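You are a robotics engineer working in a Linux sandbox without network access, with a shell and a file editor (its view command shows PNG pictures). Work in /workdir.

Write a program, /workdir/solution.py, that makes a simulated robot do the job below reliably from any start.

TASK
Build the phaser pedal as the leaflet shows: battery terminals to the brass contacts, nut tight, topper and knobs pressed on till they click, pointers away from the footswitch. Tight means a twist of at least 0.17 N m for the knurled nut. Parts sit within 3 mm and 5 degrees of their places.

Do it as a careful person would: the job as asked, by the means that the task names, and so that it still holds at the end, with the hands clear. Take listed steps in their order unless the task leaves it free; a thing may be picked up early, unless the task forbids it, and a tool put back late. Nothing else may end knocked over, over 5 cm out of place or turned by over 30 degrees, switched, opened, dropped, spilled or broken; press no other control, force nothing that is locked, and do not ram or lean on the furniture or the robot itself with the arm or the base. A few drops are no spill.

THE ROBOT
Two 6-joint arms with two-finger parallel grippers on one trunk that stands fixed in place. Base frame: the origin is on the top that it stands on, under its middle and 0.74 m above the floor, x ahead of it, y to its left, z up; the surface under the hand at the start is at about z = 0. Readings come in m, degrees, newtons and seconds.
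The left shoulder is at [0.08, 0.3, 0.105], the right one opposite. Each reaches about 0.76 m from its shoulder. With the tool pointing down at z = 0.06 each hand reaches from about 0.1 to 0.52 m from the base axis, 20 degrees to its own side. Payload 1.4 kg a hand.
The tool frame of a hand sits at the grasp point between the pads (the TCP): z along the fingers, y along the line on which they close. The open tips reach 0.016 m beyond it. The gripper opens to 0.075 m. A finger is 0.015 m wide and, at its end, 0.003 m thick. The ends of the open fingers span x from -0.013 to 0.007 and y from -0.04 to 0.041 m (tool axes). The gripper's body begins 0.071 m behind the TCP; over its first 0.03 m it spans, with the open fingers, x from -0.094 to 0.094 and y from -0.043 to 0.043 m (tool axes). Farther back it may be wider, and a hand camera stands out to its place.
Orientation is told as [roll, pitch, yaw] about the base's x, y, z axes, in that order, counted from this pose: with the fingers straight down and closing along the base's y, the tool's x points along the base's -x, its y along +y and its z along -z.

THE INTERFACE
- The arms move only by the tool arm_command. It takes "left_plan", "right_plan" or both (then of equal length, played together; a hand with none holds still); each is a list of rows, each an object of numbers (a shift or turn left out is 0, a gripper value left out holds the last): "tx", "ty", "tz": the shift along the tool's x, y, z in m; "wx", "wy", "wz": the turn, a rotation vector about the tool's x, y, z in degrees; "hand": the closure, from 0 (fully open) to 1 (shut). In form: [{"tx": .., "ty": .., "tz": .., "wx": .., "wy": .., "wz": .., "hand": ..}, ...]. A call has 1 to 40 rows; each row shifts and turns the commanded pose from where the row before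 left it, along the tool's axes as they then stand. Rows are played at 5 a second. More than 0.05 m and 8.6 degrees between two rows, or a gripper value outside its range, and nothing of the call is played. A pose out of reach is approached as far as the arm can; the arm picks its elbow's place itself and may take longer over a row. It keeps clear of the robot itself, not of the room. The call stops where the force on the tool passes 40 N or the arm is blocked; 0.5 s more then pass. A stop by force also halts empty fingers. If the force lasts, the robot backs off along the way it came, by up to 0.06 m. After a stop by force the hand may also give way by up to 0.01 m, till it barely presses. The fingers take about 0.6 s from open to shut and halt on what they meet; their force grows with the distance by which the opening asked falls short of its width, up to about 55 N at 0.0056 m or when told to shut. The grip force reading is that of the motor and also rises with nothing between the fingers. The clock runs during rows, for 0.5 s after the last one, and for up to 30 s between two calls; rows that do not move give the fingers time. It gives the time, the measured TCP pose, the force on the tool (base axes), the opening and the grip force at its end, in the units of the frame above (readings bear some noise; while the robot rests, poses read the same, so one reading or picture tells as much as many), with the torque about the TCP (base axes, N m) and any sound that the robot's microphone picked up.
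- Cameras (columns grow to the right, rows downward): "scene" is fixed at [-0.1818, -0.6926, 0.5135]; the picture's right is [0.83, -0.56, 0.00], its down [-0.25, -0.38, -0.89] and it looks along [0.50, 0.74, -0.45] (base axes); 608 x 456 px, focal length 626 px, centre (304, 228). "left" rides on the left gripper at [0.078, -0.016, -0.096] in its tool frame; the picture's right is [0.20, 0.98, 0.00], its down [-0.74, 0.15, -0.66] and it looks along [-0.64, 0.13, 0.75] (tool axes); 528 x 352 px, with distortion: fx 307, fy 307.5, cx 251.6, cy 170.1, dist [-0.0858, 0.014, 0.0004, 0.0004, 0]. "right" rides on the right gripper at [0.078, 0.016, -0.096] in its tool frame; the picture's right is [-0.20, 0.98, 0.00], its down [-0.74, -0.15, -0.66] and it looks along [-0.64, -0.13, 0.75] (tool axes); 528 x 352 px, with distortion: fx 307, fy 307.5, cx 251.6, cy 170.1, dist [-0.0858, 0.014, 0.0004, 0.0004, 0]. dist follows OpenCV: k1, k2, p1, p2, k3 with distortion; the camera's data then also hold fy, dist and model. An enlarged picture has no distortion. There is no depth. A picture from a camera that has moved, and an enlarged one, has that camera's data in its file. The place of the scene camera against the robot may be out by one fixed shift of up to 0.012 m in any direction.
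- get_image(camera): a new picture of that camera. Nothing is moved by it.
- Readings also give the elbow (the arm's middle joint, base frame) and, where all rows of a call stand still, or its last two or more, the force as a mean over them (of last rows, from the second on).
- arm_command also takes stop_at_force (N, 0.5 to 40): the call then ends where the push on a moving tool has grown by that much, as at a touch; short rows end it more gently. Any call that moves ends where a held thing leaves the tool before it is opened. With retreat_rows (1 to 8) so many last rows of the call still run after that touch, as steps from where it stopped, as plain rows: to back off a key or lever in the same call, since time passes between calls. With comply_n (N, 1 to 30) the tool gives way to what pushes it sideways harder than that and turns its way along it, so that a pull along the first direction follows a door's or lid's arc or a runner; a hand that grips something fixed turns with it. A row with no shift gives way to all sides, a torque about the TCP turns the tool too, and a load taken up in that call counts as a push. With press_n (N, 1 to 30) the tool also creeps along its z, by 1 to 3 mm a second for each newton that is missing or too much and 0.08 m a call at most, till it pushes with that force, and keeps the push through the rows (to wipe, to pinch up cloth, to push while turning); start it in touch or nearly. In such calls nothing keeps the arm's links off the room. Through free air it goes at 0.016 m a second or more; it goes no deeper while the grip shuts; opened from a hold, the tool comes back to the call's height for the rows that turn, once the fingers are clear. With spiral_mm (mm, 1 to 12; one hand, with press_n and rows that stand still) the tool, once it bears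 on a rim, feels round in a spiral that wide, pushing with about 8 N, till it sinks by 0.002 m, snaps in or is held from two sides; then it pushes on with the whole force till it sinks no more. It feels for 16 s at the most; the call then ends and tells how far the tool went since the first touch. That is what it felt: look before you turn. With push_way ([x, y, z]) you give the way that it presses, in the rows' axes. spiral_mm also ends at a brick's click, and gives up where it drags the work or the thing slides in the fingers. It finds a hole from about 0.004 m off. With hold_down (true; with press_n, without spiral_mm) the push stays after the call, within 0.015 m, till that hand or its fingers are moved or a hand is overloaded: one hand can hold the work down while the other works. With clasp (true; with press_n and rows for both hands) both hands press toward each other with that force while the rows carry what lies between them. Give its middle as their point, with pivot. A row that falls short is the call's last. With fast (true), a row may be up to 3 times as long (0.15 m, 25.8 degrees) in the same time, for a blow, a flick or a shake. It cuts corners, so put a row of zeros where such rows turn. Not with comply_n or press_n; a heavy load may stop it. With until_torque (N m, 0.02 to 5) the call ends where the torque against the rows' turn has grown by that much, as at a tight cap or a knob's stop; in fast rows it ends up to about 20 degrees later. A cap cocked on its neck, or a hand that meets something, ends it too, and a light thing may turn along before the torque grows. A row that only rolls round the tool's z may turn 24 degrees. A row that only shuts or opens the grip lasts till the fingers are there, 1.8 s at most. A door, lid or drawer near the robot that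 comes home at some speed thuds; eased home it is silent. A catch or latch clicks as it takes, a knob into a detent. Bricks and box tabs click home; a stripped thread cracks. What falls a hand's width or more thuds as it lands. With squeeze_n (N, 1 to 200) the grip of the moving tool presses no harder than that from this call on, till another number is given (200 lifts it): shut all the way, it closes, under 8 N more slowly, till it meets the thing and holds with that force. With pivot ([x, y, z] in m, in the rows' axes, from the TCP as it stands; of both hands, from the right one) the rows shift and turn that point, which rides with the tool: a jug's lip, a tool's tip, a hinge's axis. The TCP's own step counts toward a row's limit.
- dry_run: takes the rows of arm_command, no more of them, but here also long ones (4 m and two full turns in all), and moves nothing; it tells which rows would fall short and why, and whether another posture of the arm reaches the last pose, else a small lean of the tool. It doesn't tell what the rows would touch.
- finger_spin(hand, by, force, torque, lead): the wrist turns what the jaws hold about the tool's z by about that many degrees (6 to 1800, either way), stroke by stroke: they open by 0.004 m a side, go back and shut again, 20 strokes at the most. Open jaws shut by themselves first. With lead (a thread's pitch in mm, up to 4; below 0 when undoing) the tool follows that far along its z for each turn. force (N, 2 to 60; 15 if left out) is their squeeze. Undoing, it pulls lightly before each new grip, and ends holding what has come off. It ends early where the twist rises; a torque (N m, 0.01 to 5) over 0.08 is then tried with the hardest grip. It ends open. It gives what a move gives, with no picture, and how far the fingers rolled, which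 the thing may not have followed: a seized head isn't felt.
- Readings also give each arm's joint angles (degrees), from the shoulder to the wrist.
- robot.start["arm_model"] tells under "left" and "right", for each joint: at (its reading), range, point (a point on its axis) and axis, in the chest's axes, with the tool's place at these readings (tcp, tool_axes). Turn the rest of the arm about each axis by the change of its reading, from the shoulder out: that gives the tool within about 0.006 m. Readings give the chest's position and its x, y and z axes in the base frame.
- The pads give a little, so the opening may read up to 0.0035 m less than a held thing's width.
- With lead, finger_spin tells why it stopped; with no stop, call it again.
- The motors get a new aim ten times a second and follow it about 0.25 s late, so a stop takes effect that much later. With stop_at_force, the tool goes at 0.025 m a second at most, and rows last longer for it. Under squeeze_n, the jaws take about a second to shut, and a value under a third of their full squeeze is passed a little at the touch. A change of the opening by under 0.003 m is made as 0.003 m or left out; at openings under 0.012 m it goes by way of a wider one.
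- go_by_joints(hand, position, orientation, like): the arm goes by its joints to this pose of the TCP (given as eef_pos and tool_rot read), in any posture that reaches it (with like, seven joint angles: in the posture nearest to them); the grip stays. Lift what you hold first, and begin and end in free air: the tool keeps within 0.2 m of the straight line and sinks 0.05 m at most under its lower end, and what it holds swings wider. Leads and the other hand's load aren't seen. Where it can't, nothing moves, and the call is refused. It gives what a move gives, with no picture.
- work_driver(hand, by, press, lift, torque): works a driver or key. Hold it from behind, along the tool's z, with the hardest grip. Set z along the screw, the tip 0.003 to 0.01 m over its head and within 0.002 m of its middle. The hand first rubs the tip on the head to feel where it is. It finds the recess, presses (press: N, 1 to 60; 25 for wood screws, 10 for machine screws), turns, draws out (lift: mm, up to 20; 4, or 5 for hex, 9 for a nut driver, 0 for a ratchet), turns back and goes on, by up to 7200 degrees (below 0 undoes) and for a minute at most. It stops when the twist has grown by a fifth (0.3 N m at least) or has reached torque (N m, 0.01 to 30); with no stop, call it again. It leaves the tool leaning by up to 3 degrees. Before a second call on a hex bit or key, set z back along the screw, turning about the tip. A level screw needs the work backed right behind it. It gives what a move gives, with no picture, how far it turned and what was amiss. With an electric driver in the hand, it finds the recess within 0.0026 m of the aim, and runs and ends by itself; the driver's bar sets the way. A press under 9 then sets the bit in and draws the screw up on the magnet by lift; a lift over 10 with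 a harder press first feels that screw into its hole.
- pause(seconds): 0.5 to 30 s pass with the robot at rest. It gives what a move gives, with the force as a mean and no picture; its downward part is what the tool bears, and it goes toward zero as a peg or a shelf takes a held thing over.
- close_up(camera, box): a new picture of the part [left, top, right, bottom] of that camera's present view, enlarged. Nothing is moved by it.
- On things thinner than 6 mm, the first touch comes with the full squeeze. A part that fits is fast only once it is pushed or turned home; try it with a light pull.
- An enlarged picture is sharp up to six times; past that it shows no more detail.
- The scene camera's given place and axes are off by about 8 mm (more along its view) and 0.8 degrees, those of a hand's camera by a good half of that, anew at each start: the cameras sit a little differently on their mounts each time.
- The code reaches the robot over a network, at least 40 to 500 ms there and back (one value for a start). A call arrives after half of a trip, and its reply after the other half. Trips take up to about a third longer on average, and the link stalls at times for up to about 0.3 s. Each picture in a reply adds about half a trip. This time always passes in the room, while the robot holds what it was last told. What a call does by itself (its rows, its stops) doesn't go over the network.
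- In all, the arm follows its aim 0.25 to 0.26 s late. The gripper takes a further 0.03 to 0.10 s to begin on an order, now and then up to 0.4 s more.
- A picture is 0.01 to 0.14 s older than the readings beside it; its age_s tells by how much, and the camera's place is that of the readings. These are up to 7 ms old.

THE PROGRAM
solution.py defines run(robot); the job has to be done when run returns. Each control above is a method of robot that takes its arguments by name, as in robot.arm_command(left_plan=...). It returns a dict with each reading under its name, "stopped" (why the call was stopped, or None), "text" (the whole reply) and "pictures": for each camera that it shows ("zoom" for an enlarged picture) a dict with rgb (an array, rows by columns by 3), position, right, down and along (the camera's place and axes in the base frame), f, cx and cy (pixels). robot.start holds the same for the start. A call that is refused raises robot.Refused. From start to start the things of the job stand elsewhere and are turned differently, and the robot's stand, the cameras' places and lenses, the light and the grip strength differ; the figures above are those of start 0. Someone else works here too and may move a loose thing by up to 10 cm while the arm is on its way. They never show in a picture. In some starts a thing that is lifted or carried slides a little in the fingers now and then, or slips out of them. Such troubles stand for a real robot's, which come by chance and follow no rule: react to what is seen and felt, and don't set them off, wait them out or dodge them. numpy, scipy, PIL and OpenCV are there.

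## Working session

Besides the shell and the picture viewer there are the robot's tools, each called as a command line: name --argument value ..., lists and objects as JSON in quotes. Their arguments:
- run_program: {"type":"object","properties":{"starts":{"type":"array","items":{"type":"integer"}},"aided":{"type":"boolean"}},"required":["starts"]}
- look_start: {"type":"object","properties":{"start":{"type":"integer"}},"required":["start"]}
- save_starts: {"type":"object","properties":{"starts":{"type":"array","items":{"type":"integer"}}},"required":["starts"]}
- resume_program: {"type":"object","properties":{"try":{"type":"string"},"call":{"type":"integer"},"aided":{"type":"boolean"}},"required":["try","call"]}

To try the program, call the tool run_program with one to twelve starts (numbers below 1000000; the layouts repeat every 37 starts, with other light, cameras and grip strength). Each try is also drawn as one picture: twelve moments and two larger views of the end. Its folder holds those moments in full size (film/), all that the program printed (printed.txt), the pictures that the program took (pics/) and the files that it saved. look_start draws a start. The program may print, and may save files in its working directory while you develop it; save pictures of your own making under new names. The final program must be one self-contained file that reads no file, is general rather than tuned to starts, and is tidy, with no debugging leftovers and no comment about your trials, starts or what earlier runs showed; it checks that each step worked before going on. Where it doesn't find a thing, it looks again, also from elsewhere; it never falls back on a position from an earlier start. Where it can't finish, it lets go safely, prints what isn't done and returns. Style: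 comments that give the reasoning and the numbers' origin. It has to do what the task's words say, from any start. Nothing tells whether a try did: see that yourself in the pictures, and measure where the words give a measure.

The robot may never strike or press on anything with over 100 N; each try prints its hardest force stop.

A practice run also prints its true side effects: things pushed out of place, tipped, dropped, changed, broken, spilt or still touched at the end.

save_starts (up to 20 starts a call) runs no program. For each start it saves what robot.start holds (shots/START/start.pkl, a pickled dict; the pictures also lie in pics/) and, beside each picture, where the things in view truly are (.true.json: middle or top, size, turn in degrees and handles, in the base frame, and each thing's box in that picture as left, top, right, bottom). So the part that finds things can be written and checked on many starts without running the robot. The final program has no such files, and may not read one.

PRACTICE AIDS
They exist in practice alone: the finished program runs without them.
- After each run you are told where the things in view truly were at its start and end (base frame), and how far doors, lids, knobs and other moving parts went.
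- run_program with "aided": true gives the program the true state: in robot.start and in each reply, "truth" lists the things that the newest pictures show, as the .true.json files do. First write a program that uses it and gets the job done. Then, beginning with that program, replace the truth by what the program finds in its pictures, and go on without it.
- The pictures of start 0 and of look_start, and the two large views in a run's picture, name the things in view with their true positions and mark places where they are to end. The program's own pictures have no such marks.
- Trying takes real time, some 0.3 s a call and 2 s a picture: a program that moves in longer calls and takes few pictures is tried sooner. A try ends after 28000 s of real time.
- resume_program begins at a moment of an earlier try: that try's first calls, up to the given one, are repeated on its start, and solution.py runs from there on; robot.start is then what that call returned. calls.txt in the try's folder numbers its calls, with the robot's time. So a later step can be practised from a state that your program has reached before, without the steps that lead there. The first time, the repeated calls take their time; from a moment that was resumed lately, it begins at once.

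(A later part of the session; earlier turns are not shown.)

run_program --starts '[57,58,59,60,61,62,63,64,65,66,67,68]'

```text
start 57: the program ran to its end; ended at 898 s after 760 calls; force stops 0; side effects: none; picture: runs/043_start57/film.png
truly, at the start (base frame, m): pedal base middle [0.249, -0.037, 0.034], turned -86.0 degrees; pedal jack middle [0.23, 0.281, 0.016], turned -90.0 degrees; pedal jack middle [0.285, 0.281, 0.016], turned -90.0 degrees; block battery middle [0.348, 0.24, 0.015], turned -90.0 degrees; phaser circuit board middle [0.25, 0.21, 0.032], turned -90.0 degrees; pedal shell middle [0.299, -0.153, 0.027], turned -95.0 degrees; knurled nut middle [0.234, -0.205, 0.011], turned -5.0 degrees; footswitch topper middle [0.26, -0.252, 0.013], turned -5.0 degrees; pointer knob middle [0.294, -0.21, 0.015], turned -95.0 degrees; pointer knob middle [0.32, -0.257, 0.015], turned -95.0 degrees; pointer knob middle [0.354, -0.216, 0.015], turned -95.0 degrees; teal band t-shirt middle [0.513, -0.271, 0.032], its own corners (two of the hem, then the upper outer ends) [[0.434, -0.275, 0.001], [0.506, -0.267, 0.001], [0.562, -0.369, 0.001], [0.458, -0.194, 0.001]], the middle of its top edge [0.597, -0.293, 0.005], 21% lying open; pedal electronics board middle [0.29, 0.24, 0.008], turned -90.0 degrees; pedal leaflet middle [0.587, 0.309, 0.133], turned -93.0 degrees; pedal hardware board middle [0.296, -0.193, 0.005], turned -95.0 degrees
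truly, at the end (base frame, m): pedal base middle [0.249, -0.037, 0.034], turned -87.0 degrees; pedal jack middle [0.275, -0.017, 0.017], turned 94.0 degrees; block battery middle [0.23, -0.038, 0.016], turned -86.0 degrees; pedal shell middle [0.248, -0.037, 0.028], turned -86.0 degrees; knurled nut middle [0.2, -0.04, 0.053], turned -18.0 degrees; footswitch topper middle [0.2, -0.04, 0.066], turned 3.0 degrees; pointer knob middle [0.293, -0.02, 0.059], turned -87.0 degrees; pointer knob middle [0.295, -0.048, 0.059], turned -86.0 degrees; pointer knob middle [0.267, -0.036, 0.059], turned -86.0 degrees; pedal hardware board middle [0.295, -0.193, 0.005], turned -95.0 degrees; pedal electronics board middle [0.29, 0.24, 0.008], turned -90.0 degrees; teal band t-shirt middle [0.513, -0.271, 0.032], its own corners (two of the hem, then the upper outer ends) [[0.434, -0.275, 0.001], [0.506, -0.267, 0.001], [0.562, -0.369, 0.001], [0.458, -0.194, 0.001]], the middle of its top edge [0.597, -0.293, 0.005], 21% lying open; pedal leaflet middle [0.587, 0.309, 0.133], turned -93.0 degrees
DROP battery [10. -9.]; DROP board [-4. 23.]; shift104; board or its neighbour is no longe; shift102; DROP shell [ -4. -16.]; DROP shell [-52. 154.]; shift90; ALL DONE
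real 1214.18612074852 cpu 95.994490667

start 58: the program ran to its end; ended at 796 s after 695 calls; force stops 0; side effects: none; picture: runs/043_start58/film.png
truly, at the start (base frame, m): pedal base middle [0.252, -0.027, 0.034], turned -87.0 degrees; pedal jack middle [0.251, 0.285, 0.016], turned -92.0 degrees; pedal jack middle [0.306, 0.283, 0.016], turned -92.0 degrees; block battery middle [0.367, 0.24, 0.015], turned -92.0 degrees; phaser circuit board middle [0.268, 0.214, 0.032], turned -92.0 degrees; pedal shell middle [0.29, -0.145, 0.027], turned -90.0 degrees; footswitch topper middle [0.26, -0.247, 0.013], turned 0.0 degrees; pointer knob middle [0.29, -0.203, 0.015], turned -90.0 degrees; pointer knob middle [0.32, -0.247, 0.015], turned -90.0 degrees; pointer knob middle [0.35, -0.203, 0.015], turned -90.0 degrees; teal band t-shirt middle [0.513, -0.271, 0.032], its own corners (two of the hem, then the upper outer ends) [[0.434, -0.275, 0.001], [0.506, -0.267, 0.001], [0.562, -0.369, 0.001], [0.458, -0.194, 0.001]], the middle of its top edge [0.597, -0.293, 0.005], 21% lying open; pedal electronics board middle [0.309, 0.242, 0.008], turned -92.0 degrees; pedal leaflet middle [0.586, 0.305, 0.133], turned -89.0 degrees; pedal hardware board middle [0.29, -0.185, 0.005], turned -90.0 degrees; heated propagator lamp switch middle [0.18, -0.664, 0.145], turned to -0.0 degrees (shut 0.0, open 48.0)
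truly, at the end (base frame, m): pedal base middle [0.251, -0.027, 0.034], turned -88.0 degrees; pedal jack middle [0.278, -0.007, 0.017], turned 92.0 degrees; block battery middle [0.233, -0.027, 0.016], turned -88.0 degrees; pedal shell middle [0.251, -0.026, 0.028], turned -88.0 degrees; knurled nut middle [0.202, -0.028, 0.053], turned -23.0 degrees; footswitch topper middle [0.202, -0.028, 0.066], turned 2.0 degrees; pointer knob middle [0.296, -0.011, 0.059], turned -87.0 degrees; pointer knob middle [0.297, -0.039, 0.059], turned -87.0 degrees; pointer knob middle [0.27, -0.026, 0.059], turned -87.0 degrees; pedal hardware board middle [0.29, -0.185, 0.005], turned -90.0 degrees; pedal electronics board middle [0.309, 0.242, 0.008], turned -92.0 degrees; teal band t-shirt middle [0.513, -0.271, 0.032], its own corners (two of the hem, then the upper outer ends) [[0.434, -0.275, 0.001], [0.506, -0.267, 0.001], [0.562, -0.369, 0.001], [0.458, -0.194, 0.001]], the middle of its top edge [0.597, -0.293, 0.005], 21% lying open; pedal leaflet middle [0.586, 0.305, 0.133], turned -89.0 degrees
truly, parts that move: heated propagator lamp switch turns from 0 (shut) to 48 (open) degrees: -0 at the start, -0 to -0 on the way, -0 at the end; heated propagator warmth selector turns from 0 (shut) to 150 (open) degrees: 0 at the start, 0 to 0 on the way, 0 at the end
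DROP battery [ 1. -5.]; DROP board [13. 10.]; DROP shell [ 24. -12.]; DROP shell [-16.  -9.]; ALL DONE
real 1150.2244415283203 cpu 84.010220258

start 59: the program ran to its end; ended at 817 s after 711 calls; force stops 0; side effects: none; picture: runs/043_start59/film.png
truly, at the start (base frame, m): pedal base middle [0.258, -0.066, 0.034], turned -82.0 degrees; pedal jack middle [0.244, 0.208, 0.016], turned -82.0 degrees; pedal jack middle [0.299, 0.216, 0.016], turned -82.0 degrees; block battery middle [0.367, 0.184, 0.015], turned -82.0 degrees; phaser circuit board middle [0.274, 0.141, 0.032], turned -82.0 degrees; pedal shell middle [0.295, -0.199, 0.027], turned -94.0 degrees; knurled nut middle [0.231, -0.253, 0.011], turned -4.0 degrees; footswitch topper middle [0.258, -0.299, 0.013], turned -4.0 degrees; pointer knob middle [0.291, -0.257, 0.015], turned -94.0 degrees; pointer knob middle [0.318, -0.303, 0.015], turned -94.0 degrees; pointer knob middle [0.351, -0.261, 0.015], turned -94.0 degrees; teal band t-shirt middle [0.513, -0.321, 0.032], its own corners (two of the hem, then the upper outer ends) [[0.434, -0.325, 0.001], [0.506, -0.317, 0.001], [0.562, -0.419, 0.001], [0.458, -0.244, 0.001]], the middle of its top edge [0.597, -0.343, 0.005], 21% lying open; pedal hardware board middle [0.292, -0.239, 0.005], turned -94.0 degrees; pedal leaflet middle [0.573, 0.259, 0.133], turned -91.0 degrees; pedal electronics board middle [0.309, 0.176, 0.008], turned -82.0 degrees; lantern glass board middle [0.285, 0.305, -0.24], turned -90.0 degrees
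truly, at the end (base frame, m): pedal base middle [0.258, -0.067, 0.034], turned -82.0 degrees; pedal jack middle [0.283, -0.045, 0.017], turned 98.0 degrees; block battery middle [0.24, -0.069, 0.016], turned -82.0 degrees; phaser circuit board middle [0.289, -0.062, 0.044], turned -83.0 degrees; pedal shell middle [0.257, -0.066, 0.028], turned -82.0 degrees; knurled nut middle [0.209, -0.073, 0.053], turned -16.0 degrees; footswitch topper middle [0.209, -0.073, 0.066], turned 8.0 degrees; pointer knob middle [0.302, -0.047, 0.059], turned -81.0 degrees; pointer knob middle [0.305, -0.074, 0.059], turned -83.0 degrees; pointer knob middle [0.277, -0.064, 0.059], turned -83.0 degrees; pedal hardware board middle [0.294, -0.239, 0.005], turned -94.0 degrees; pedal electronics board middle [0.309, 0.176, 0.008], turned -82.0 degrees; battery candle middle [0.215, 0.045, -0.212], turned -90.0 degrees; teal band t-shirt middle [0.513, -0.321, 0.032], its own corners (two of the hem, then the upper outer ends) [[0.434, -0.325, 0.001], [0.506, -0.317, 0.001], [0.562, -0.419, 0.001], [0.458, -0.244, 0.001]], the middle of its top edge [0.597, -0.343, 0.005], 21% lying open; lantern metalwork board middle [0.285, 0.01, -0.236], turned -90.0 degrees; candle sleeve middle [0.215, 0.115, -0.23], turned -90.0 degrees
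DROP battery [-10.  11.]; DROP board [  11. -121.]; DROP shell [-22. -40.]; DROP shell [ -9. 106.]; shift90; ALL DONE
real 1139.9602162837982 cpu 85.47011109

start 60: the program ran to its end; ended at 780 s after 645 calls; force stops 0; side effects: none; picture: runs/043_start60/film.png
truly, at the start (base frame, m): pedal base middle [0.262, -0.029, 0.034], turned -88.0 degrees; pedal jack middle [0.281, 0.267, 0.016], turned -93.0 degrees; block battery middle [0.341, 0.223, 0.015], turned -93.0 degrees; phaser circuit board middle [0.242, 0.198, 0.032], turned -93.0 degrees; pedal shell middle [0.288, -0.145, 0.027], turned -91.0 degrees; knurled nut middle [0.227, -0.201, 0.011], turned -1.0 degrees; footswitch topper middle [0.256, -0.246, 0.013], turned -1.0 degrees; pointer knob middle [0.287, -0.203, 0.015], turned -91.0 degrees; pointer knob middle [0.316, -0.247, 0.015], turned -91.0 degrees; pointer knob middle [0.347, -0.204, 0.015], turned -91.0 degrees; teal band t-shirt middle [0.513, -0.271, 0.032], its own corners (two of the hem, then the upper outer ends) [[0.434, -0.275, 0.001], [0.506, -0.267, 0.001], [0.562, -0.369, 0.001], [0.458, -0.194, 0.001]], the middle of its top edge [0.597, -0.293, 0.005], 21% lying open; pedal leaflet middle [0.565, 0.308, 0.133], turned -86.0 degrees; pedal electronics board middle [0.284, 0.226, 0.008], turned -93.0 degrees; pedal hardware board middle [0.287, -0.185, 0.005], turned -91.0 degrees
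truly, at the end (base frame, m): pedal base middle [0.26, -0.03, 0.034], turned -88.0 degrees; pedal jack middle [0.288, -0.048, 0.017], turned -88.0 degrees; pedal jack middle [0.287, -0.011, 0.017], turned 92.0 degrees; pedal shell middle [0.259, -0.031, 0.028], turned -88.0 degrees; knurled nut middle [0.211, -0.032, 0.053], turned -24.0 degrees; footswitch topper middle [0.211, -0.032, 0.066], turned 1.0 degrees; pointer knob middle [0.305, -0.015, 0.059], turned -87.0 degrees; pointer knob middle [0.306, -0.043, 0.059], turned -87.0 degrees; pointer knob middle [0.278, -0.03, 0.059], turned -87.0 degrees; pedal hardware board middle [0.287, -0.184, 0.005], turned -91.0 degrees; pedal electronics board middle [0.284, 0.226, 0.008], turned -93.0 degrees; teal band t-shirt middle [0.513, -0.271, 0.032], its own corners (two of the hem, then the upper outer ends) [[0.434, -0.275, 0.001], [0.506, -0.267, 0.001], [0.562, -0.369, 0.001], [0.458, -0.194, 0.001]], the middle of its top edge [0.597, -0.293, 0.005], 21% lying open; pedal leaflet middle [0.565, 0.308, 0.133], turned -86.0 degrees
DROP battery [ -75. -196.]; DROP board [  27. -120.]; DROP shell [-11. -21.]; DROP shell [-21.  14.]; shell slipped out of fingers; ALL DONE
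real 1121.112652540207 cpu 76.092196957

start 61: the program ran to its end; ended at 170 s after 171 calls; force stops 0; side effects: none; picture: runs/043_start61/film.png
truly, at the start (base frame, m): pedal base middle [0.234, -0.043, 0.034], turned -87.0 degrees; pedal jack middle [0.176, 0.236, 0.016], turned -94.0 degrees; pedal jack middle [0.23, 0.232, 0.016], turned -94.0 degrees; block battery middle [0.29, 0.187, 0.015], turned -94.0 degrees; phaser circuit board middle [0.19, 0.164, 0.032], turned -94.0 degrees; pedal shell middle [0.24, -0.195, 0.027], turned -90.0 degrees; knurled nut middle [0.18, -0.253, 0.011], turned 0.0 degrees; footswitch topper middle [0.21, -0.297, 0.013], turned 0.0 degrees; pointer knob middle [0.24, -0.253, 0.015], turned -90.0 degrees; pointer knob middle [0.27, -0.297, 0.015], turned -90.0 degrees; pointer knob middle [0.3, -0.253, 0.015], turned -90.0 degrees; teal band t-shirt middle [0.463, -0.321, 0.032], its own corners (two of the hem, then the upper outer ends) [[0.384, -0.325, 0.001], [0.456, -0.317, 0.001], [0.512, -0.419, 0.001], [0.408, -0.244, 0.001]], the middle of its top edge [0.547, -0.343, 0.005], 21% lying open; pedal leaflet middle [0.535, 0.26, 0.133], turned -90.0 degrees; pedal hardware board middle [0.24, -0.235, 0.005], turned -90.0 degrees; pedal electronics board middle [0.232, 0.191, 0.008], turned -94.0 degrees; kitchen scale middle [0.23, 0.7, 0.149], turned -90.0 degrees
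truly, at the end (base frame, m): pedal base middle [0.234, -0.043, 0.034], turned -87.0 degrees; pedal jack middle [0.263, -0.06, 0.017], turned -87.0 degrees; pedal jack middle [0.261, -0.023, 0.017], turned 92.0 degrees; block battery middle [0.225, 0.013, 0.012], turned 142.0 degrees; phaser circuit board middle [0.19, 0.164, 0.032], turned -94.0 degrees; pedal shell middle [0.24, -0.195, 0.027], turned -90.0 degrees; knurled nut middle [0.18, -0.253, 0.011], turned 0.0 degrees; footswitch topper middle [0.21, -0.297, 0.013], turned 0.0 degrees; pointer knob middle [0.24, -0.253, 0.015], turned -90.0 degrees; pointer knob middle [0.27, -0.297, 0.015], turned -90.0 degrees; pointer knob middle [0.3, -0.253, 0.015], turned -90.0 degrees; pedal hardware board middle [0.24, -0.235, 0.005], turned -90.0 degrees; pedal electronics board middle [0.232, 0.191, 0.008], turned -94.0 degrees; teal band t-shirt middle [0.463, -0.321, 0.032], its own corners (two of the hem, then the upper outer ends) [[0.384, -0.325, 0.001], [0.456, -0.317, 0.001], [0.512, -0.419, 0.001], [0.408, -0.244, 0.001]], the middle of its top edge [0.547, -0.343, 0.005], 21% lying open; pedal leaflet middle [0.535, 0.26, 0.133], turned -90.0 degrees
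DROP battery [ -64. -212.]; shift163; battery or its neighbour is no lon; shift163; left hand was held up on its way; right hand was held up on its way; right hand was held up on its way; right hand was held up on its way; right hand was held up on its way; right hand was held up on its way; right hand was held up on its way
real 274.13292026519775 cpu 28.23491042

start 62: the program ran to its end; ended at 1229 s after 1031 calls; force stops 0; side effects: none; picture: runs/043_start62/film.png
truly, at the start (base frame, m): pedal base middle [0.233, -0.065, 0.034], turned -75.0 degrees; pedal jack middle [0.24, 0.223, 0.016], turned -89.0 degrees; pedal jack middle [0.295, 0.224, 0.016], turned -89.0 degrees; block battery middle [0.359, 0.184, 0.015], turned -89.0 degrees; phaser circuit board middle [0.261, 0.153, 0.032], turned -89.0 degrees; pedal shell middle [0.298, -0.194, 0.027], turned -92.0 degrees; knurled nut middle [0.235, -0.249, 0.011], turned -2.0 degrees; footswitch topper middle [0.263, -0.294, 0.013], turned -2.0 degrees; pointer knob middle [0.295, -0.252, 0.015], turned -92.0 degrees; pointer knob middle [0.323, -0.297, 0.015], turned -92.0 degrees; pointer knob middle [0.355, -0.254, 0.015], turned -92.0 degrees; teal band t-shirt middle [0.513, -0.321, 0.032], its own corners (two of the hem, then the upper outer ends) [[0.434, -0.325, 0.001], [0.506, -0.317, 0.001], [0.562, -0.419, 0.001], [0.458, -0.244, 0.001]], the middle of its top edge [0.597, -0.343, 0.005], 21% lying open; pedal hardware board middle [0.296, -0.234, 0.005], turned -92.0 degrees; pedal leaflet middle [0.576, 0.246, 0.133], turned -92.0 degrees; pedal electronics board middle [0.301, 0.183, 0.008], turned -89.0 degrees; kitchen scale tare button middle [0.194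, 0.645, 0.159], slid to -0.0 (shut 0.0, open 0.002)
truly, at the end (base frame, m): pedal base middle [0.233, -0.065, 0.034], turned -74.0 degrees; pedal jack middle [0.265, -0.075, 0.017], turned -74.0 degrees; pedal jack middle [0.255, -0.04, 0.017], turned 106.0 degrees; block battery middle [0.215, -0.07, 0.016], turned -74.0 degrees; phaser circuit board middle [0.267, -0.061, 0.047], turned -70.0 degrees; pedal shell middle [0.269, -0.219, 0.033], turned 104.0 degrees; footswitch topper middle [0.263, -0.294, 0.013], turned -2.0 degrees; pointer knob middle [0.294, -0.273, 0.015], turned -92.0 degrees; pointer knob middle [0.323, -0.297, 0.015], turned -92.0 degrees; pointer knob middle [0.355, -0.254, 0.015], turned -98.0 degrees; pedal electronics board middle [0.301, 0.183, 0.008], turned -89.0 degrees; pedal hardware board middle [0.296, -0.234, 0.005], turned -92.0 degrees; pedal leaflet middle [0.576, 0.246, 0.133], turned -92.0 degrees; teal band t-shirt middle [0.513, -0.321, 0.032], its own corners (two of the hem, then the upper outer ends) [[0.434, -0.325, 0.001], [0.506, -0.317, 0.001], [0.562, -0.419, 0.001], [0.458, -0.244, 0.001]], the middle of its top edge [0.597, -0.343, 0.005], 21% lying open
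truly, parts that move: kitchen scale tare button slides from 0 (shut) to 2 (open) mm: -0 at the start, -0 to -0 on the way, -0 at the end
DROP battery [11. 12.]; DROP board [16. 14.]; shift118; DROP shell [ -0. -27.]; DROP shell [-42.  91.]; shell is no longer where it was; shell or its neighbour is no longe; shell is no longer where it was; shell is not where it should be; shell or its neighbour is no longe; shell is not where it should be; shell or its neighbour is no longe; shell is not where it should be; shell is not where it should be; shell or its neighbour is no longe; the shell is nowhere to be seen
real 1834.001381635666 cpu 446.945349282

start 63: the program ran to its end; ended at 860 s after 752 calls; force stops 0; side effects: none; picture: runs/043_start63/film.png
truly, at the start (base frame, m): pedal base middle [0.229, -0.019, 0.034], turned -96.0 degrees; pedal jack middle [0.236, 0.282, 0.016], turned -98.0 degrees; pedal jack middle [0.291, 0.274, 0.016], turned -98.0 degrees; block battery middle [0.348, 0.226, 0.015], turned -98.0 degrees; phaser circuit board middle [0.247, 0.209, 0.032], turned -98.0 degrees; pedal shell middle [0.299, -0.159, 0.027], turned -92.0 degrees; knurled nut middle [0.237, -0.215, 0.011], turned -2.0 degrees; footswitch topper middle [0.265, -0.26, 0.013], turned -2.0 degrees; pointer knob middle [0.297, -0.217, 0.015], turned -92.0 degrees; pointer knob middle [0.325, -0.262, 0.015], turned -92.0 degrees; pointer knob middle [0.357, -0.22, 0.015], turned -92.0 degrees; teal band t-shirt middle [0.513, -0.271, 0.032], its own corners (two of the hem, then the upper outer ends) [[0.434, -0.275, 0.001], [0.506, -0.267, 0.001], [0.562, -0.369, 0.001], [0.458, -0.194, 0.001]], the middle of its top edge [0.597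, -0.293, 0.005], 21% lying open; pedal electronics board middle [0.29, 0.233, 0.008], turned -98.0 degrees; pedal leaflet middle [0.569, 0.298, 0.133], turned -89.0 degrees; pedal hardware board middle [0.298, -0.199, 0.005], turned -92.0 degrees
truly, at the end (base frame, m): pedal base middle [0.228, -0.019, 0.034], turned -96.0 degrees; pedal jack middle [0.258, -0.004, 0.017], turned 84.0 degrees; block battery middle [0.209, -0.018, 0.016], turned -96.0 degrees; pedal shell middle [0.228, -0.019, 0.028], turned -96.0 degrees; knurled nut middle [0.179, -0.014, 0.053], turned -33.0 degrees; footswitch topper middle [0.179, -0.014, 0.066], turned -6.0 degrees; pointer knob middle [0.275, -0.01, 0.059], turned -95.0 degrees; pointer knob middle [0.272, -0.038, 0.059], turned -95.0 degrees; pointer knob middle [0.246, -0.021, 0.059], turned -96.0 degrees; pedal hardware board middle [0.298, -0.199, 0.005], turned -92.0 degrees; pedal electronics board middle [0.29, 0.233, 0.008], turned -98.0 degrees; teal band t-shirt middle [0.513, -0.271, 0.032], its own corners (two of the hem, then the upper outer ends) [[0.434, -0.275, 0.001], [0.506, -0.267, 0.001], [0.562, -0.369, 0.001], [0.458, -0.194, 0.001]], the middle of its top edge [0.597, -0.293, 0.005], 21% lying open; pedal leaflet middle [0.569, 0.298, 0.133], turned -89.0 degrees
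DROP battery [-10.  32.]; DROP board [   6. -111.]; DROP shell [-12. -37.]; DROP shell [ -9. -15.]; shift90; ALL DONE
real 1262.8874526023865 cpu 102.302485375

start 64: the program ran to its end; ended at 428 s after 348 calls; force stops 0; side effects: none; picture: runs/043_start64/film.png
truly, at the start (base frame, m): pedal base middle [0.273, -0.066, 0.034], turned -111.0 degrees; pedal jack middle [0.228, 0.234, 0.016], turned -94.0 degrees; pedal jack middle [0.283, 0.23, 0.016], turned -94.0 degrees; block battery middle [0.343, 0.185, 0.015], turned -94.0 degrees; phaser circuit board middle [0.243, 0.162, 0.032], turned -94.0 degrees; pedal shell middle [0.304, -0.209, 0.027], turned -95.0 degrees; knurled nut middle [0.239, -0.262, 0.011], turned -5.0 degrees; footswitch topper middle [0.265, -0.308, 0.013], turned -5.0 degrees; pointer knob middle [0.299, -0.267, 0.015], turned -95.0 degrees; pointer knob middle [0.325, -0.313, 0.015], turned -95.0 degrees; pointer knob middle [0.358, -0.272, 0.015], turned -95.0 degrees; teal band t-shirt middle [0.513, -0.321, 0.032], its own corners (two of the hem, then the upper outer ends) [[0.434, -0.325, 0.001], [0.506, -0.317, 0.001], [0.562, -0.419, 0.001], [0.458, -0.244, 0.001]], the middle of its top edge [0.597, -0.343, 0.005], 21% lying open; pedal hardware board middle [0.3, -0.249, 0.005], turned -95.0 degrees; pedal leaflet middle [0.575, 0.251, 0.133], turned -89.0 degrees; pedal electronics board middle [0.285, 0.189, 0.008], turned -94.0 degrees; toaster browning dial middle [0.422, 0.7, 0.178], turned to 100.0 degrees (shut 0.0, open 250.0)
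truly, at the end (base frame, m): pedal base middle [0.273, -0.066, 0.034], turned -111.0 degrees; pedal jack middle [0.291, -0.097, 0.018], turned -111.0 degrees; block battery middle [0.255, -0.06, 0.016], turned -111.0 degrees; phaser circuit board middle [0.304, -0.075, 0.047], turned -111.0 degrees; pedal shell middle [0.335, -0.148, 0.027], turned 84.0 degrees; knurled nut middle [0.239, -0.262, 0.011], turned -5.0 degrees; footswitch topper middle [0.265, -0.308, 0.013], turned -5.0 degrees; pointer knob middle [0.299, -0.267, 0.015], turned -95.0 degrees; pointer knob middle [0.325, -0.313, 0.015], turned -95.0 degrees; pointer knob middle [0.359, -0.272, 0.015], turned -94.0 degrees; pedal electronics board middle [0.285, 0.189, 0.008], turned -94.0 degrees; pedal hardware board middle [0.3, -0.249, 0.005], turned -95.0 degrees; pedal leaflet middle [0.575, 0.251, 0.133], turned -89.0 degrees; teal band t-shirt middle [0.513, -0.321, 0.032], its own corners (two of the hem, then the upper outer ends) [[0.434, -0.325, 0.001], [0.506, -0.317, 0.001], [0.562, -0.419, 0.001], [0.458, -0.244, 0.001]], the middle of its top edge [0.597, -0.343, 0.005], 21% lying open
truly, parts that move: toaster browning dial turns from 0 (shut) to 250 (open) degrees: 100 at the start, 100 to 100 on the way, 100 at the end
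DROP battery [18. -2.]; DROP board [-10. -30.]; DROP shell [ -8. -19.]; the shell is nowhere to be seen
real 629.9946939945221 cpu 109.101481802

start 65: the program ran to its end; ended at 1071 s after 676 calls; force stops 0; side effects: none; picture: runs/043_start65/film.png
truly, at the start (base frame, m): pedal base middle [0.194, -0.048, 0.034], turned -71.0 degrees; pedal jack middle [0.18, 0.232, 0.016], turned -85.0 degrees; pedal jack middle [0.234, 0.236, 0.016], turned -85.0 degrees; block battery middle [0.301, 0.201, 0.015], turned -85.0 degrees; phaser circuit board middle [0.205, 0.163, 0.032], turned -85.0 degrees; pedal shell middle [0.245, -0.184, 0.027], turned -91.0 degrees; footswitch topper middle [0.214, -0.285, 0.013], turned -1.0 degrees; pointer knob middle [0.244, -0.242, 0.015], turned -91.0 degrees; pointer knob middle [0.274, -0.286, 0.015], turned -91.0 degrees; pointer knob middle [0.304, -0.242, 0.015], turned -91.0 degrees; teal band t-shirt middle [0.463, -0.321, 0.032], its own corners (two of the hem, then the upper outer ends) [[0.384, -0.325, 0.001], [0.456, -0.317, 0.001], [0.512, -0.419, 0.001], [0.408, -0.244, 0.001]], the middle of its top edge [0.547, -0.343, 0.005], 21% lying open; pedal leaflet middle [0.509, 0.251, 0.133], turned -85.0 degrees; pedal hardware board middle [0.245, -0.224, 0.005], turned -91.0 degrees; pedal electronics board middle [0.243, 0.196, 0.008], turned -85.0 degrees; kitchen scale tare button middle [0.144, 0.645, 0.159], slid to -0.0 (shut 0.0, open 0.002); kitchen scale middle [0.23, 0.7, 0.149], turned -90.0 degrees
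truly, at the end (base frame, m): pedal base middle [0.194, -0.048, 0.034], turned -71.0 degrees; pedal jack middle [0.226, -0.056, 0.017], turned -71.0 degrees; pedal jack middle [0.214, -0.021, 0.017], turned 109.0 degrees; block battery middle [0.176, -0.054, 0.016], turned -72.0 degrees; phaser circuit board middle [0.223, -0.037, 0.044], turned -71.0 degrees; pedal shell middle [0.229, -0.118, 0.035], turned 91.0 degrees; knurled nut middle [0.184, -0.241, 0.011], turned -1.0 degrees; footswitch topper middle [0.214, -0.286, 0.013], turned -1.0 degrees; pointer knob middle [0.243, -0.256, 0.015], turned -85.0 degrees; pointer knob middle [0.274, -0.286, 0.015], turned -91.0 degrees; pointer knob middle [0.305, -0.243, 0.015], turned -90.0 degrees; pedal electronics board middle [0.243, 0.196, 0.008], turned -85.0 degrees; pedal hardware board middle [0.245, -0.224, 0.005], turned -91.0 degrees; pedal leaflet middle [0.509, 0.251, 0.133], turned -85.0 degrees; teal band t-shirt middle [0.463, -0.321, 0.032], its own corners (two of the hem, then the upper outer ends) [[0.384, -0.325, 0.001], [0.456, -0.317, 0.001], [0.512, -0.419, 0.001], [0.408, -0.244, 0.001]], the middle of its top edge [0.547, -0.343, 0.005], 21% lying open
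truly, parts that move: kitchen scale tare button slides from 0 (shut) to 2 (open) mm: -0 at the start, -0 to -0 on the way, -0 at the end
DROP battery [ -70. -149.]; DROP board [-6. 24.]; DROP shell [-17. -22.]; DROP shell [-17.  27.]; left hand was held up on its way; left hand was held up on its way; left hand was held up on its way; left hand was held up on its way; left hand was held up on its way; the shell is nowhere to be seen
real 1478.4653511047363 cpu 339.052942067

start 66: the program ran to its end; ended at 611 s after 581 calls; force stops 0; side effects: none; picture: runs/043_start66/film.png
truly, at the start (base frame, m): pedal base middle [0.228, -0.045, 0.034], turned -87.0 degrees; pedal jack middle [0.235, 0.237, 0.016], turned -96.0 degrees; pedal jack middle [0.289, 0.231, 0.016], turned -96.0 degrees; block battery middle [0.348, 0.184, 0.015], turned -96.0 degrees; phaser circuit board middle [0.247, 0.164, 0.032], turned -96.0 degrees; pedal shell middle [0.293, -0.199, 0.027], turned -89.0 degrees; knurled nut middle [0.234, -0.258, 0.011], turned 1.0 degrees; footswitch topper middle [0.265, -0.301, 0.013], turned 1.0 degrees; pointer knob middle [0.294, -0.256, 0.015], turned -89.0 degrees; pointer knob middle [0.325, -0.3, 0.015], turned -89.0 degrees; pointer knob middle [0.354, -0.255, 0.015], turned -89.0 degrees; teal band t-shirt middle [0.513, -0.321, 0.032], its own corners (two of the hem, then the upper outer ends) [[0.434, -0.325, 0.001], [0.506, -0.317, 0.001], [0.562, -0.419, 0.001], [0.458, -0.244, 0.001]], the middle of its top edge [0.597, -0.343, 0.005], 21% lying open; pedal leaflet middle [0.557, 0.254, 0.133], turned -85.0 degrees; pedal hardware board middle [0.294, -0.238, 0.005], turned -89.0 degrees; pedal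 electronics board middle [0.29, 0.19, 0.008], turned -96.0 degrees; toaster browning dial middle [0.422, 0.7, 0.178], turned to 100.0 degrees (shut 0.0, open 250.0)
truly, at the end (base frame, m): pedal base middle [0.228, -0.044, 0.034], turned -87.0 degrees; pedal jack middle [0.255, -0.025, 0.017], turned 92.0 degrees; block battery middle [0.209, -0.045, 0.016], turned -87.0 degrees; pedal shell middle [0.227, -0.044, 0.028], turned -88.0 degrees; knurled nut middle [0.179, -0.046, 0.053], turned -21.0 degrees; footswitch topper middle [0.179, -0.046, 0.066], turned 3.0 degrees; pointer knob middle [0.273, -0.028, 0.059], turned -87.0 degrees; pointer knob middle [0.274, -0.056, 0.059], turned -87.0 degrees; pointer knob middle [0.247, -0.043, 0.059], turned -88.0 degrees; pedal hardware board middle [0.294, -0.238, 0.005], turned -89.0 degrees; pedal electronics board middle [0.29, 0.19, 0.008], turned -96.0 degrees; teal band t-shirt middle [0.513, -0.321, 0.032], its own corners (two of the hem, then the upper outer ends) [[0.434, -0.325, 0.001], [0.506, -0.317, 0.001], [0.562, -0.419, 0.001], [0.458, -0.244, 0.001]], the middle of its top edge [0.597, -0.343, 0.005], 21% lying open; pedal leaflet middle [0.557, 0.254, 0.133], turned -85.0 degrees
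truly, parts that move: toaster browning dial turns from 0 (shut) to 250 (open) degrees: 100 at the start, 100 to 100 on the way, 100 at the end
DROP battery [-20. -11.]; DROP board [ 7. 11.]; DROP shell [ -5. -17.]; DROP shell [-8. 28.]; ALL DONE
real 917.9059498310089 cpu 67.625233463

start 67: the program ran to its end; ended at 1941 s after 1622 calls; force stops 0; side effects: none; picture: runs/043_start67/film.png
truly, at the start (base frame, m): pedal base middle [0.278, -0.026, 0.034], turned -76.0 degrees; pedal jack middle [0.239, 0.272, 0.016], turned -92.0 degrees; pedal jack middle [0.294, 0.271, 0.016], turned -92.0 degrees; block battery middle [0.356, 0.228, 0.015], turned -92.0 degrees; phaser circuit board middle [0.257, 0.201, 0.032], turned -92.0 degrees; pedal shell middle [0.29, -0.145, 0.027], turned -90.0 degrees; knurled nut middle [0.23, -0.203, 0.011], turned 0.0 degrees; footswitch topper middle [0.26, -0.247, 0.013], turned 0.0 degrees; pointer knob middle [0.29, -0.203, 0.015], turned -90.0 degrees; pointer knob middle [0.32, -0.247, 0.015], turned -90.0 degrees; pointer knob middle [0.35, -0.203, 0.015], turned -90.0 degrees; teal band t-shirt middle [0.513, -0.271, 0.032], its own corners (two of the hem, then the upper outer ends) [[0.434, -0.275, 0.001], [0.506, -0.267, 0.001], [0.562, -0.369, 0.001], [0.458, -0.194, 0.001]], the middle of its top edge [0.597, -0.293, 0.005], 21% lying open; pedal electronics board middle [0.298, 0.23, 0.008], turned -92.0 degrees; pedal leaflet middle [0.581, 0.308, 0.133], turned -92.0 degrees; pedal hardware board middle [0.29, -0.185, 0.005], turned -90.0 degrees
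truly, at the end (base frame, m): pedal base middle [0.278, -0.026, 0.034], turned -77.0 degrees; pedal jack middle [0.309, -0.038, 0.017], turned -77.0 degrees; block battery middle [0.259, -0.03, 0.016], turned -77.0 degrees; phaser circuit board middle [0.308, -0.019, 0.044], turned -77.0 degrees; pedal shell middle [0.277, -0.026, 0.028], turned -77.0 degrees; knurled nut middle [0.23, -0.037, 0.053], turned -14.0 degrees; footswitch topper middle [0.23, -0.037, 0.066], turned 13.0 degrees; pointer knob middle [0.287, -0.191, 0.015], turned -99.0 degrees; pointer knob middle [0.32, -0.247, 0.015], turned -90.0 degrees; pedal hardware board middle [0.29, -0.185, 0.005], turned -90.0 degrees; pedal electronics board middle [0.298, 0.23, 0.008], turned -92.0 degrees; teal band t-shirt middle [0.513, -0.271, 0.032], its own corners (two of the hem, then the upper outer ends) [[0.434, -0.275, 0.001], [0.506, -0.267, 0.001], [0.562, -0.369, 0.001], [0.458, -0.194, 0.001]], the middle of its top edge [0.597, -0.293, 0.005], 21% lying open; pedal leaflet middle [0.581, 0.308, 0.133], turned -92.0 degrees
DROP battery [-7. 20.]; battery slipped out of fingers; DROP board [  43. -176.]; shift122; shift121; DROP shell [-12. -43.]; DROP shell [-3. 72.]; shift66; black knob or its neighbour is no ; shift179; no hand can take black knob as it ; shift90; black knob or its neighbour is no ; shift86; no hand can take black knob as it ; shift73; black knob or its neighbour is no ; shift89; no hand can take black knob as it ; shift73; black knob or its neighbour is no ; shift93; no hand can take black knob as it ; shift88; no hand can take black knob as it ; shift75; black knob or its neighbour is no ; shift179; no hand can take black knob as it 
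real 3130.18825507164 cpu 815.111645016

start 68: the program ran to its end; ended at 595 s after 628 calls; force stops 0; side effects: none; picture: runs/043_start68/film.png
truly, at the start (base frame, m): pedal base middle [0.29, -0.026, 0.034], turned -88.0 degrees; pedal jack middle [0.242, 0.286, 0.016], turned -97.0 degrees; pedal jack middle [0.297, 0.279, 0.016], turned -97.0 degrees; block battery middle [0.355, 0.232, 0.015], turned -97.0 degrees; phaser circuit board middle [0.254, 0.213, 0.032], turned -97.0 degrees; pedal shell middle [0.295, -0.145, 0.027], turned -92.0 degrees; knurled nut middle [0.233, -0.202, 0.011], turned -2.0 degrees; footswitch topper middle [0.262, -0.246, 0.013], turned -2.0 degrees; pointer knob middle [0.353, -0.205, 0.015], turned -92.0 degrees; teal band t-shirt middle [0.513, -0.271, 0.032], its own corners (two of the hem, then the upper outer ends) [[0.434, -0.275, 0.001], [0.506, -0.267, 0.001], [0.562, -0.369, 0.001], [0.458, -0.194, 0.001]], the middle of its top edge [0.597, -0.293, 0.005], 21% lying open; pedal electronics board middle [0.297, 0.238, 0.008], turned -97.0 degrees; pedal leaflet middle [0.578, 0.306, 0.133], turned -94.0 degrees; pedal hardware board middle [0.293, -0.185, 0.005], turned -92.0 degrees
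truly, at the end (base frame, m): pedal base middle [0.289, -0.025, 0.034], turned -88.0 degrees; pedal jack middle [0.316, -0.006, 0.017], turned 92.0 degrees; block battery middle [0.271, -0.026, 0.016], turned -88.0 degrees; pedal shell middle [0.289, -0.025, 0.028], turned -88.0 degrees; knurled nut middle [0.24, -0.027, 0.053], turned -23.0 degrees; footswitch topper middle [0.24, -0.027, 0.066], turned 2.0 degrees; pointer knob middle [0.334, -0.01, 0.059], turned -88.0 degrees; pointer knob middle [0.335, -0.038, 0.059], turned -88.0 degrees; pointer knob middle [0.308, -0.025, 0.059], turned -88.0 degrees; pedal hardware board middle [0.293, -0.186, 0.005], turned -92.0 degrees; pedal electronics board middle [0.297, 0.238, 0.008], turned -97.0 degrees; teal band t-shirt middle [0.513, -0.271, 0.032], its own corners (two of the hem, then the upper outer ends) [[0.434, -0.275, 0.001], [0.506, -0.267, 0.001], [0.562, -0.369, 0.001], [0.458, -0.194, 0.001]], the middle of its top edge [0.597, -0.293, 0.005], 21% lying open; pedal leaflet middle [0.578, 0.306, 0.133], turned -94.0 degrees
DROP battery [ -51. -167.]; DROP board [-3. 30.]; DROP shell [-10. -21.]; DROP shell [9. 5.]; ALL DONE
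real 897.073968410492 cpu 78.078715863
```

```bash
cd /workdir && awk '/DROP battery/{f=1} f{print}' runs/043_start61/trace.txt | grep -v "CHECK\|   see \|rival\|fingers " | cut -c1-330 | head -60
```

```text
109 121.2   TROUBLE DROP battery [ -64. -212.]
110 121.2    dry every row is in reach
112 125.4    dry every row is in reach
114 127.8    dry every row is in reach
115 127.8    dry every row is in reach
116 127.8    dry every row is in reach
117 127.8    dry every row is in reach
121 131.2    found fallen battery l61 0.38/0.82 at [234.11  18.19  19.62] t163 y-127.1
122 131.2    dry every row is in reach
124 138.2    dry every row is in reach
126 141.3    dry every row is in reach
128 143.6    dry left hand would fall short: row 4 (row 4: the arm would meet the other arm; short by 0.015 m and 6.0 degrees; another posture of the arm reaches the last pose)
129 143.6    dry left hand would fall short: row 5 (row 5: the arm would meet the other arm; short by 0.014 m and 6.0 degrees; another posture of the arm reaches the last pose)
130 143.6    dry every row is in reach
131 143.6    dry every row is in reach
131 143.6   shift battery by right w45.8 leans 23 35 landing 115
132 143.6    dry every row is in reach
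134 147.6   TROUBLE the battery or its neighbour is no longer where it was
135 147.6    dry every row is in reach
137 151.9    dry every row is in reach
139 154.2    dry every row is in reach
141 155.5    dry every row is in reach
142 155.5    dry every row is in reach
142 155.5   shift battery by left w45.8 leans 18 -35 landing 120
143 155.5    dry every row is in reach
146 161.3   pick battery: miss [ -0.96   1.28 -79.07] F -0.8
147 162.9       arm_command  F[0.9 1.3 0.2] M[ 0.02 -0.01 -0.02] w52.9 None | left hand out of reach, approached as far as the arm can: row 2 (row 2: the arm would meet the other arm; short by 0.006 m and 0.0 degrees)
147 162.9   TROUBLE the left hand was held up on its way
148 162.9    dry right hand would fall short: row 1, 2, 3 (row 1: the arm would meet the other arm; short by 0.04 m and 14.0 degrees; another posture of the arm reaches the last pose)
149 162.9    dry right hand would fall short: row 1, 2, 3 (row 1: the arm would meet the other arm; short by 0.04 m and 14.0 degrees; another posture of the arm reaches the last pose)
150 162.9    dry right hand would fall short: row 1, 2, 3, 4 (row 1: the arm would meet the other arm; short by 0.064 m and 6.0 degrees; another posture of the arm reaches the last pose)
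151 164.2       arm_command  F[-1.3  1.9 -0.5] M[-0.05 -0.07 -0.06] w75.0 None | right hand out of reach, approached as far as the arm can: row 1 (row 1: the arm would meet the other arm; short by 0.006 m and 2.0 degrees)
151 164.2   TROUBLE the right hand was held up on its way
152 164.2    dry right hand would fall short: row 1, 2, 3 (row 1: the arm would meet the other arm; short by 0.04 m and 14.0 degrees; another posture of the arm reaches the last pose)
153 164.2    dry right hand would fall short: row 1, 2, 3 (row 1: the arm would meet the other arm; short by 0.04 m and 14.0 degrees; another posture of the arm reaches the last pose)
154 164.2    dry right hand would fall short: row 1, 2, 3, 4 (row 1: the arm would meet the other arm; short by 0.064 m and 8.0 degrees; another posture of the arm reaches the last pose)
155 165.4       arm_command  F[-0.5  1.8 -1.5] M[-0.03 -0.06 -0.06] w75.0 None | right hand out of reach, approached as far as the arm can: row 1 (row 1: the arm would meet the other arm; short by 0.006 m and 2.0 degrees)
155 165.4   TROUBLE the right hand was held up on its way
156 165.4    dry right hand would fall short: row 1, 2, 3 (row 1: the arm would meet the other arm; short by 0.04 m and 14.0 degrees; another posture of the arm reaches the last pose)
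157 165.4    dry right hand would fall short: row 1, 2, 3 (row 1: the arm would meet the other arm; short by 0.04 m and 14.0 degrees; another posture of the arm reaches the last pose)
158 165.4    dry right hand would fall short: row 1, 2, 3, 4 (row 1: the arm would meet the other arm; short by 0.064 m and 8.0 degrees; another posture of the arm reaches the last pose)
159 166.6       arm_command  F[-1.5  1.2 -0.9] M[-0.05 -0.04 -0.06] w75.0 None | right hand out of reach, approached as far as the arm can: row 1 (row 1: the arm would meet the other arm; short by 0.005 m and 2.0 degrees)
159 166.6   TROUBLE the right hand was held up on its way
160 166.6    dry right hand would fall short: row 1, 2, 3 (row 1: the arm would meet the other arm; short by 0.041 m and 14.0 degrees; another posture of the arm reaches the last pose)
161 166.6    dry right hand would fall short: row 1, 2, 3 (row 1: the arm would meet the other arm; short by 0.041 m and 14.0 degrees; another posture of the arm reaches the last pose)
162 166.6    dry right hand would fall short: row 1, 2, 3, 4 (row 1: the arm would meet the other arm; short by 0.064 m and 8.0 degrees; another posture of the arm reaches the last pose)
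163 167.9       arm_command  F[-1.2  1.6 -1.5] M[-0.06 -0.06 -0.08] w75.0 None | right hand out of reach, approached as far as the arm can: row 1 (row 1: the arm would meet the other arm; short by 0.006 m and 2.0 degrees)
163 167.9   TROUBLE the right hand was held up on its way
164 167.9    dry right hand would fall short: row 1, 2, 3 (row 1: the arm would meet the other arm; short by 0.04 m and 14.0 degrees; another posture of the arm reaches the last pose)
165 167.9    dry right hand would fall short: row 1, 2, 3 (row 1: the arm would meet the other arm; short by 0.04 m and 14.0 degrees; another posture of the arm reaches the last pose)
166 167.9    dry right hand would fall short: row 1, 2, 3, 4 (row 1: the arm would meet the other arm; short by 0.064 m and 8.0 degrees; another posture of the arm reaches the last pose)
167 169.0       arm_command  F[-1.   1.1 -1. ] M[-0.04 -0.03 -0.06] w75.0 None | right hand out of reach, approached as far as the arm can: row 1 (row 1: the arm would meet the other arm; short by 0.005 m and 2.0 degrees)
167 169.0   TROUBLE the right hand was held up on its way
168 169.0    dry right hand would fall short: row 1, 2, 3 (row 1: the arm would meet the other arm; short by 0.041 m and 14.0 degrees; another posture of the arm reaches the last pose)
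169 169.0    dry right hand would fall short: row 1, 2, 3 (row 1: the arm would meet the other arm; short by 0.041 m and 14.0 degrees; another posture of the arm reaches the last pose)
170 169.0    dry right hand would fall short: row 1, 2, 3, 4 (row 1: the arm would meet the other arm; short by 0.064 m and 8.0 degrees; another posture of the arm reaches the last pose)
171 170.2       arm_command  F[-2.   0.9 -1.3] M[-0.03 -0.07 -0.1 ] w75.0 None | right hand out of reach, approached as far as the arm can: row 1 (row 1: the arm would meet the other arm; short by 0.006 m and 2.0 degrees)
171 170.2   TROUBLE the right hand was held up on its way
```

```bash
cd /workdir && grep -n -B7 -m1 "held up" runs/043_start65/trace.txt | cut -c1-400; grep -n "held up" -B2 runs/043_start65/trace.txt | tail -8 | cut -c1-400
```

```text
596-413 598.5    dry every row is in reach
597-415 608.3    dry every row is in reach
598-417 610.0    dry every row is in reach
599-418 610.0    dry left hand would fall short: row 4, 5 (row 4: the arm would meet the other arm; short by 0.004 m and 1.0 degrees; no clear posture reaches the last pose from here; it does with the tool turned by [0.0, -15.0, 1.0] degrees about the base axes)
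600-419 610.0    dry left hand would fall short: row 6, 7 (row 6: the arm would meet the other arm; short by 0.008 m and 3.0 degrees; no clear posture reaches the last pose from here; it does with the tool turned by [0.0, -15.0, 1.0] degrees about the base axes)
601-420 610.0    dry every row is in reach
602-421 615.3       arm_command  F[-1.2  6.4 -1.5] M[ 0.1   0.04 -0.01] w74.9 None | the left forearm leant on something, up to 6 N
603:421 615.3   TROUBLE the left hand was held up on its way
--
699-494 744.0    dry every row is in reach
700-495 748.1       arm_command  F[ 0.7 -1.8  2.2] M[-0.01 -0.02 -0.07] w74.9 None | the left forearm leant on something, up to 5 N
701:495 748.1   TROUBLE the left hand was held up on its way
--
790-564 866.4    dry every row is in reach
791-565 872.2       arm_command  F[-0.5  4.2 -1.7] M[ 0.03 -0.02  0.02] w74.9 None | the left forearm leant on something, up to 5 N
792:565 872.2   TROUBLE the left hand was held up on its way
```

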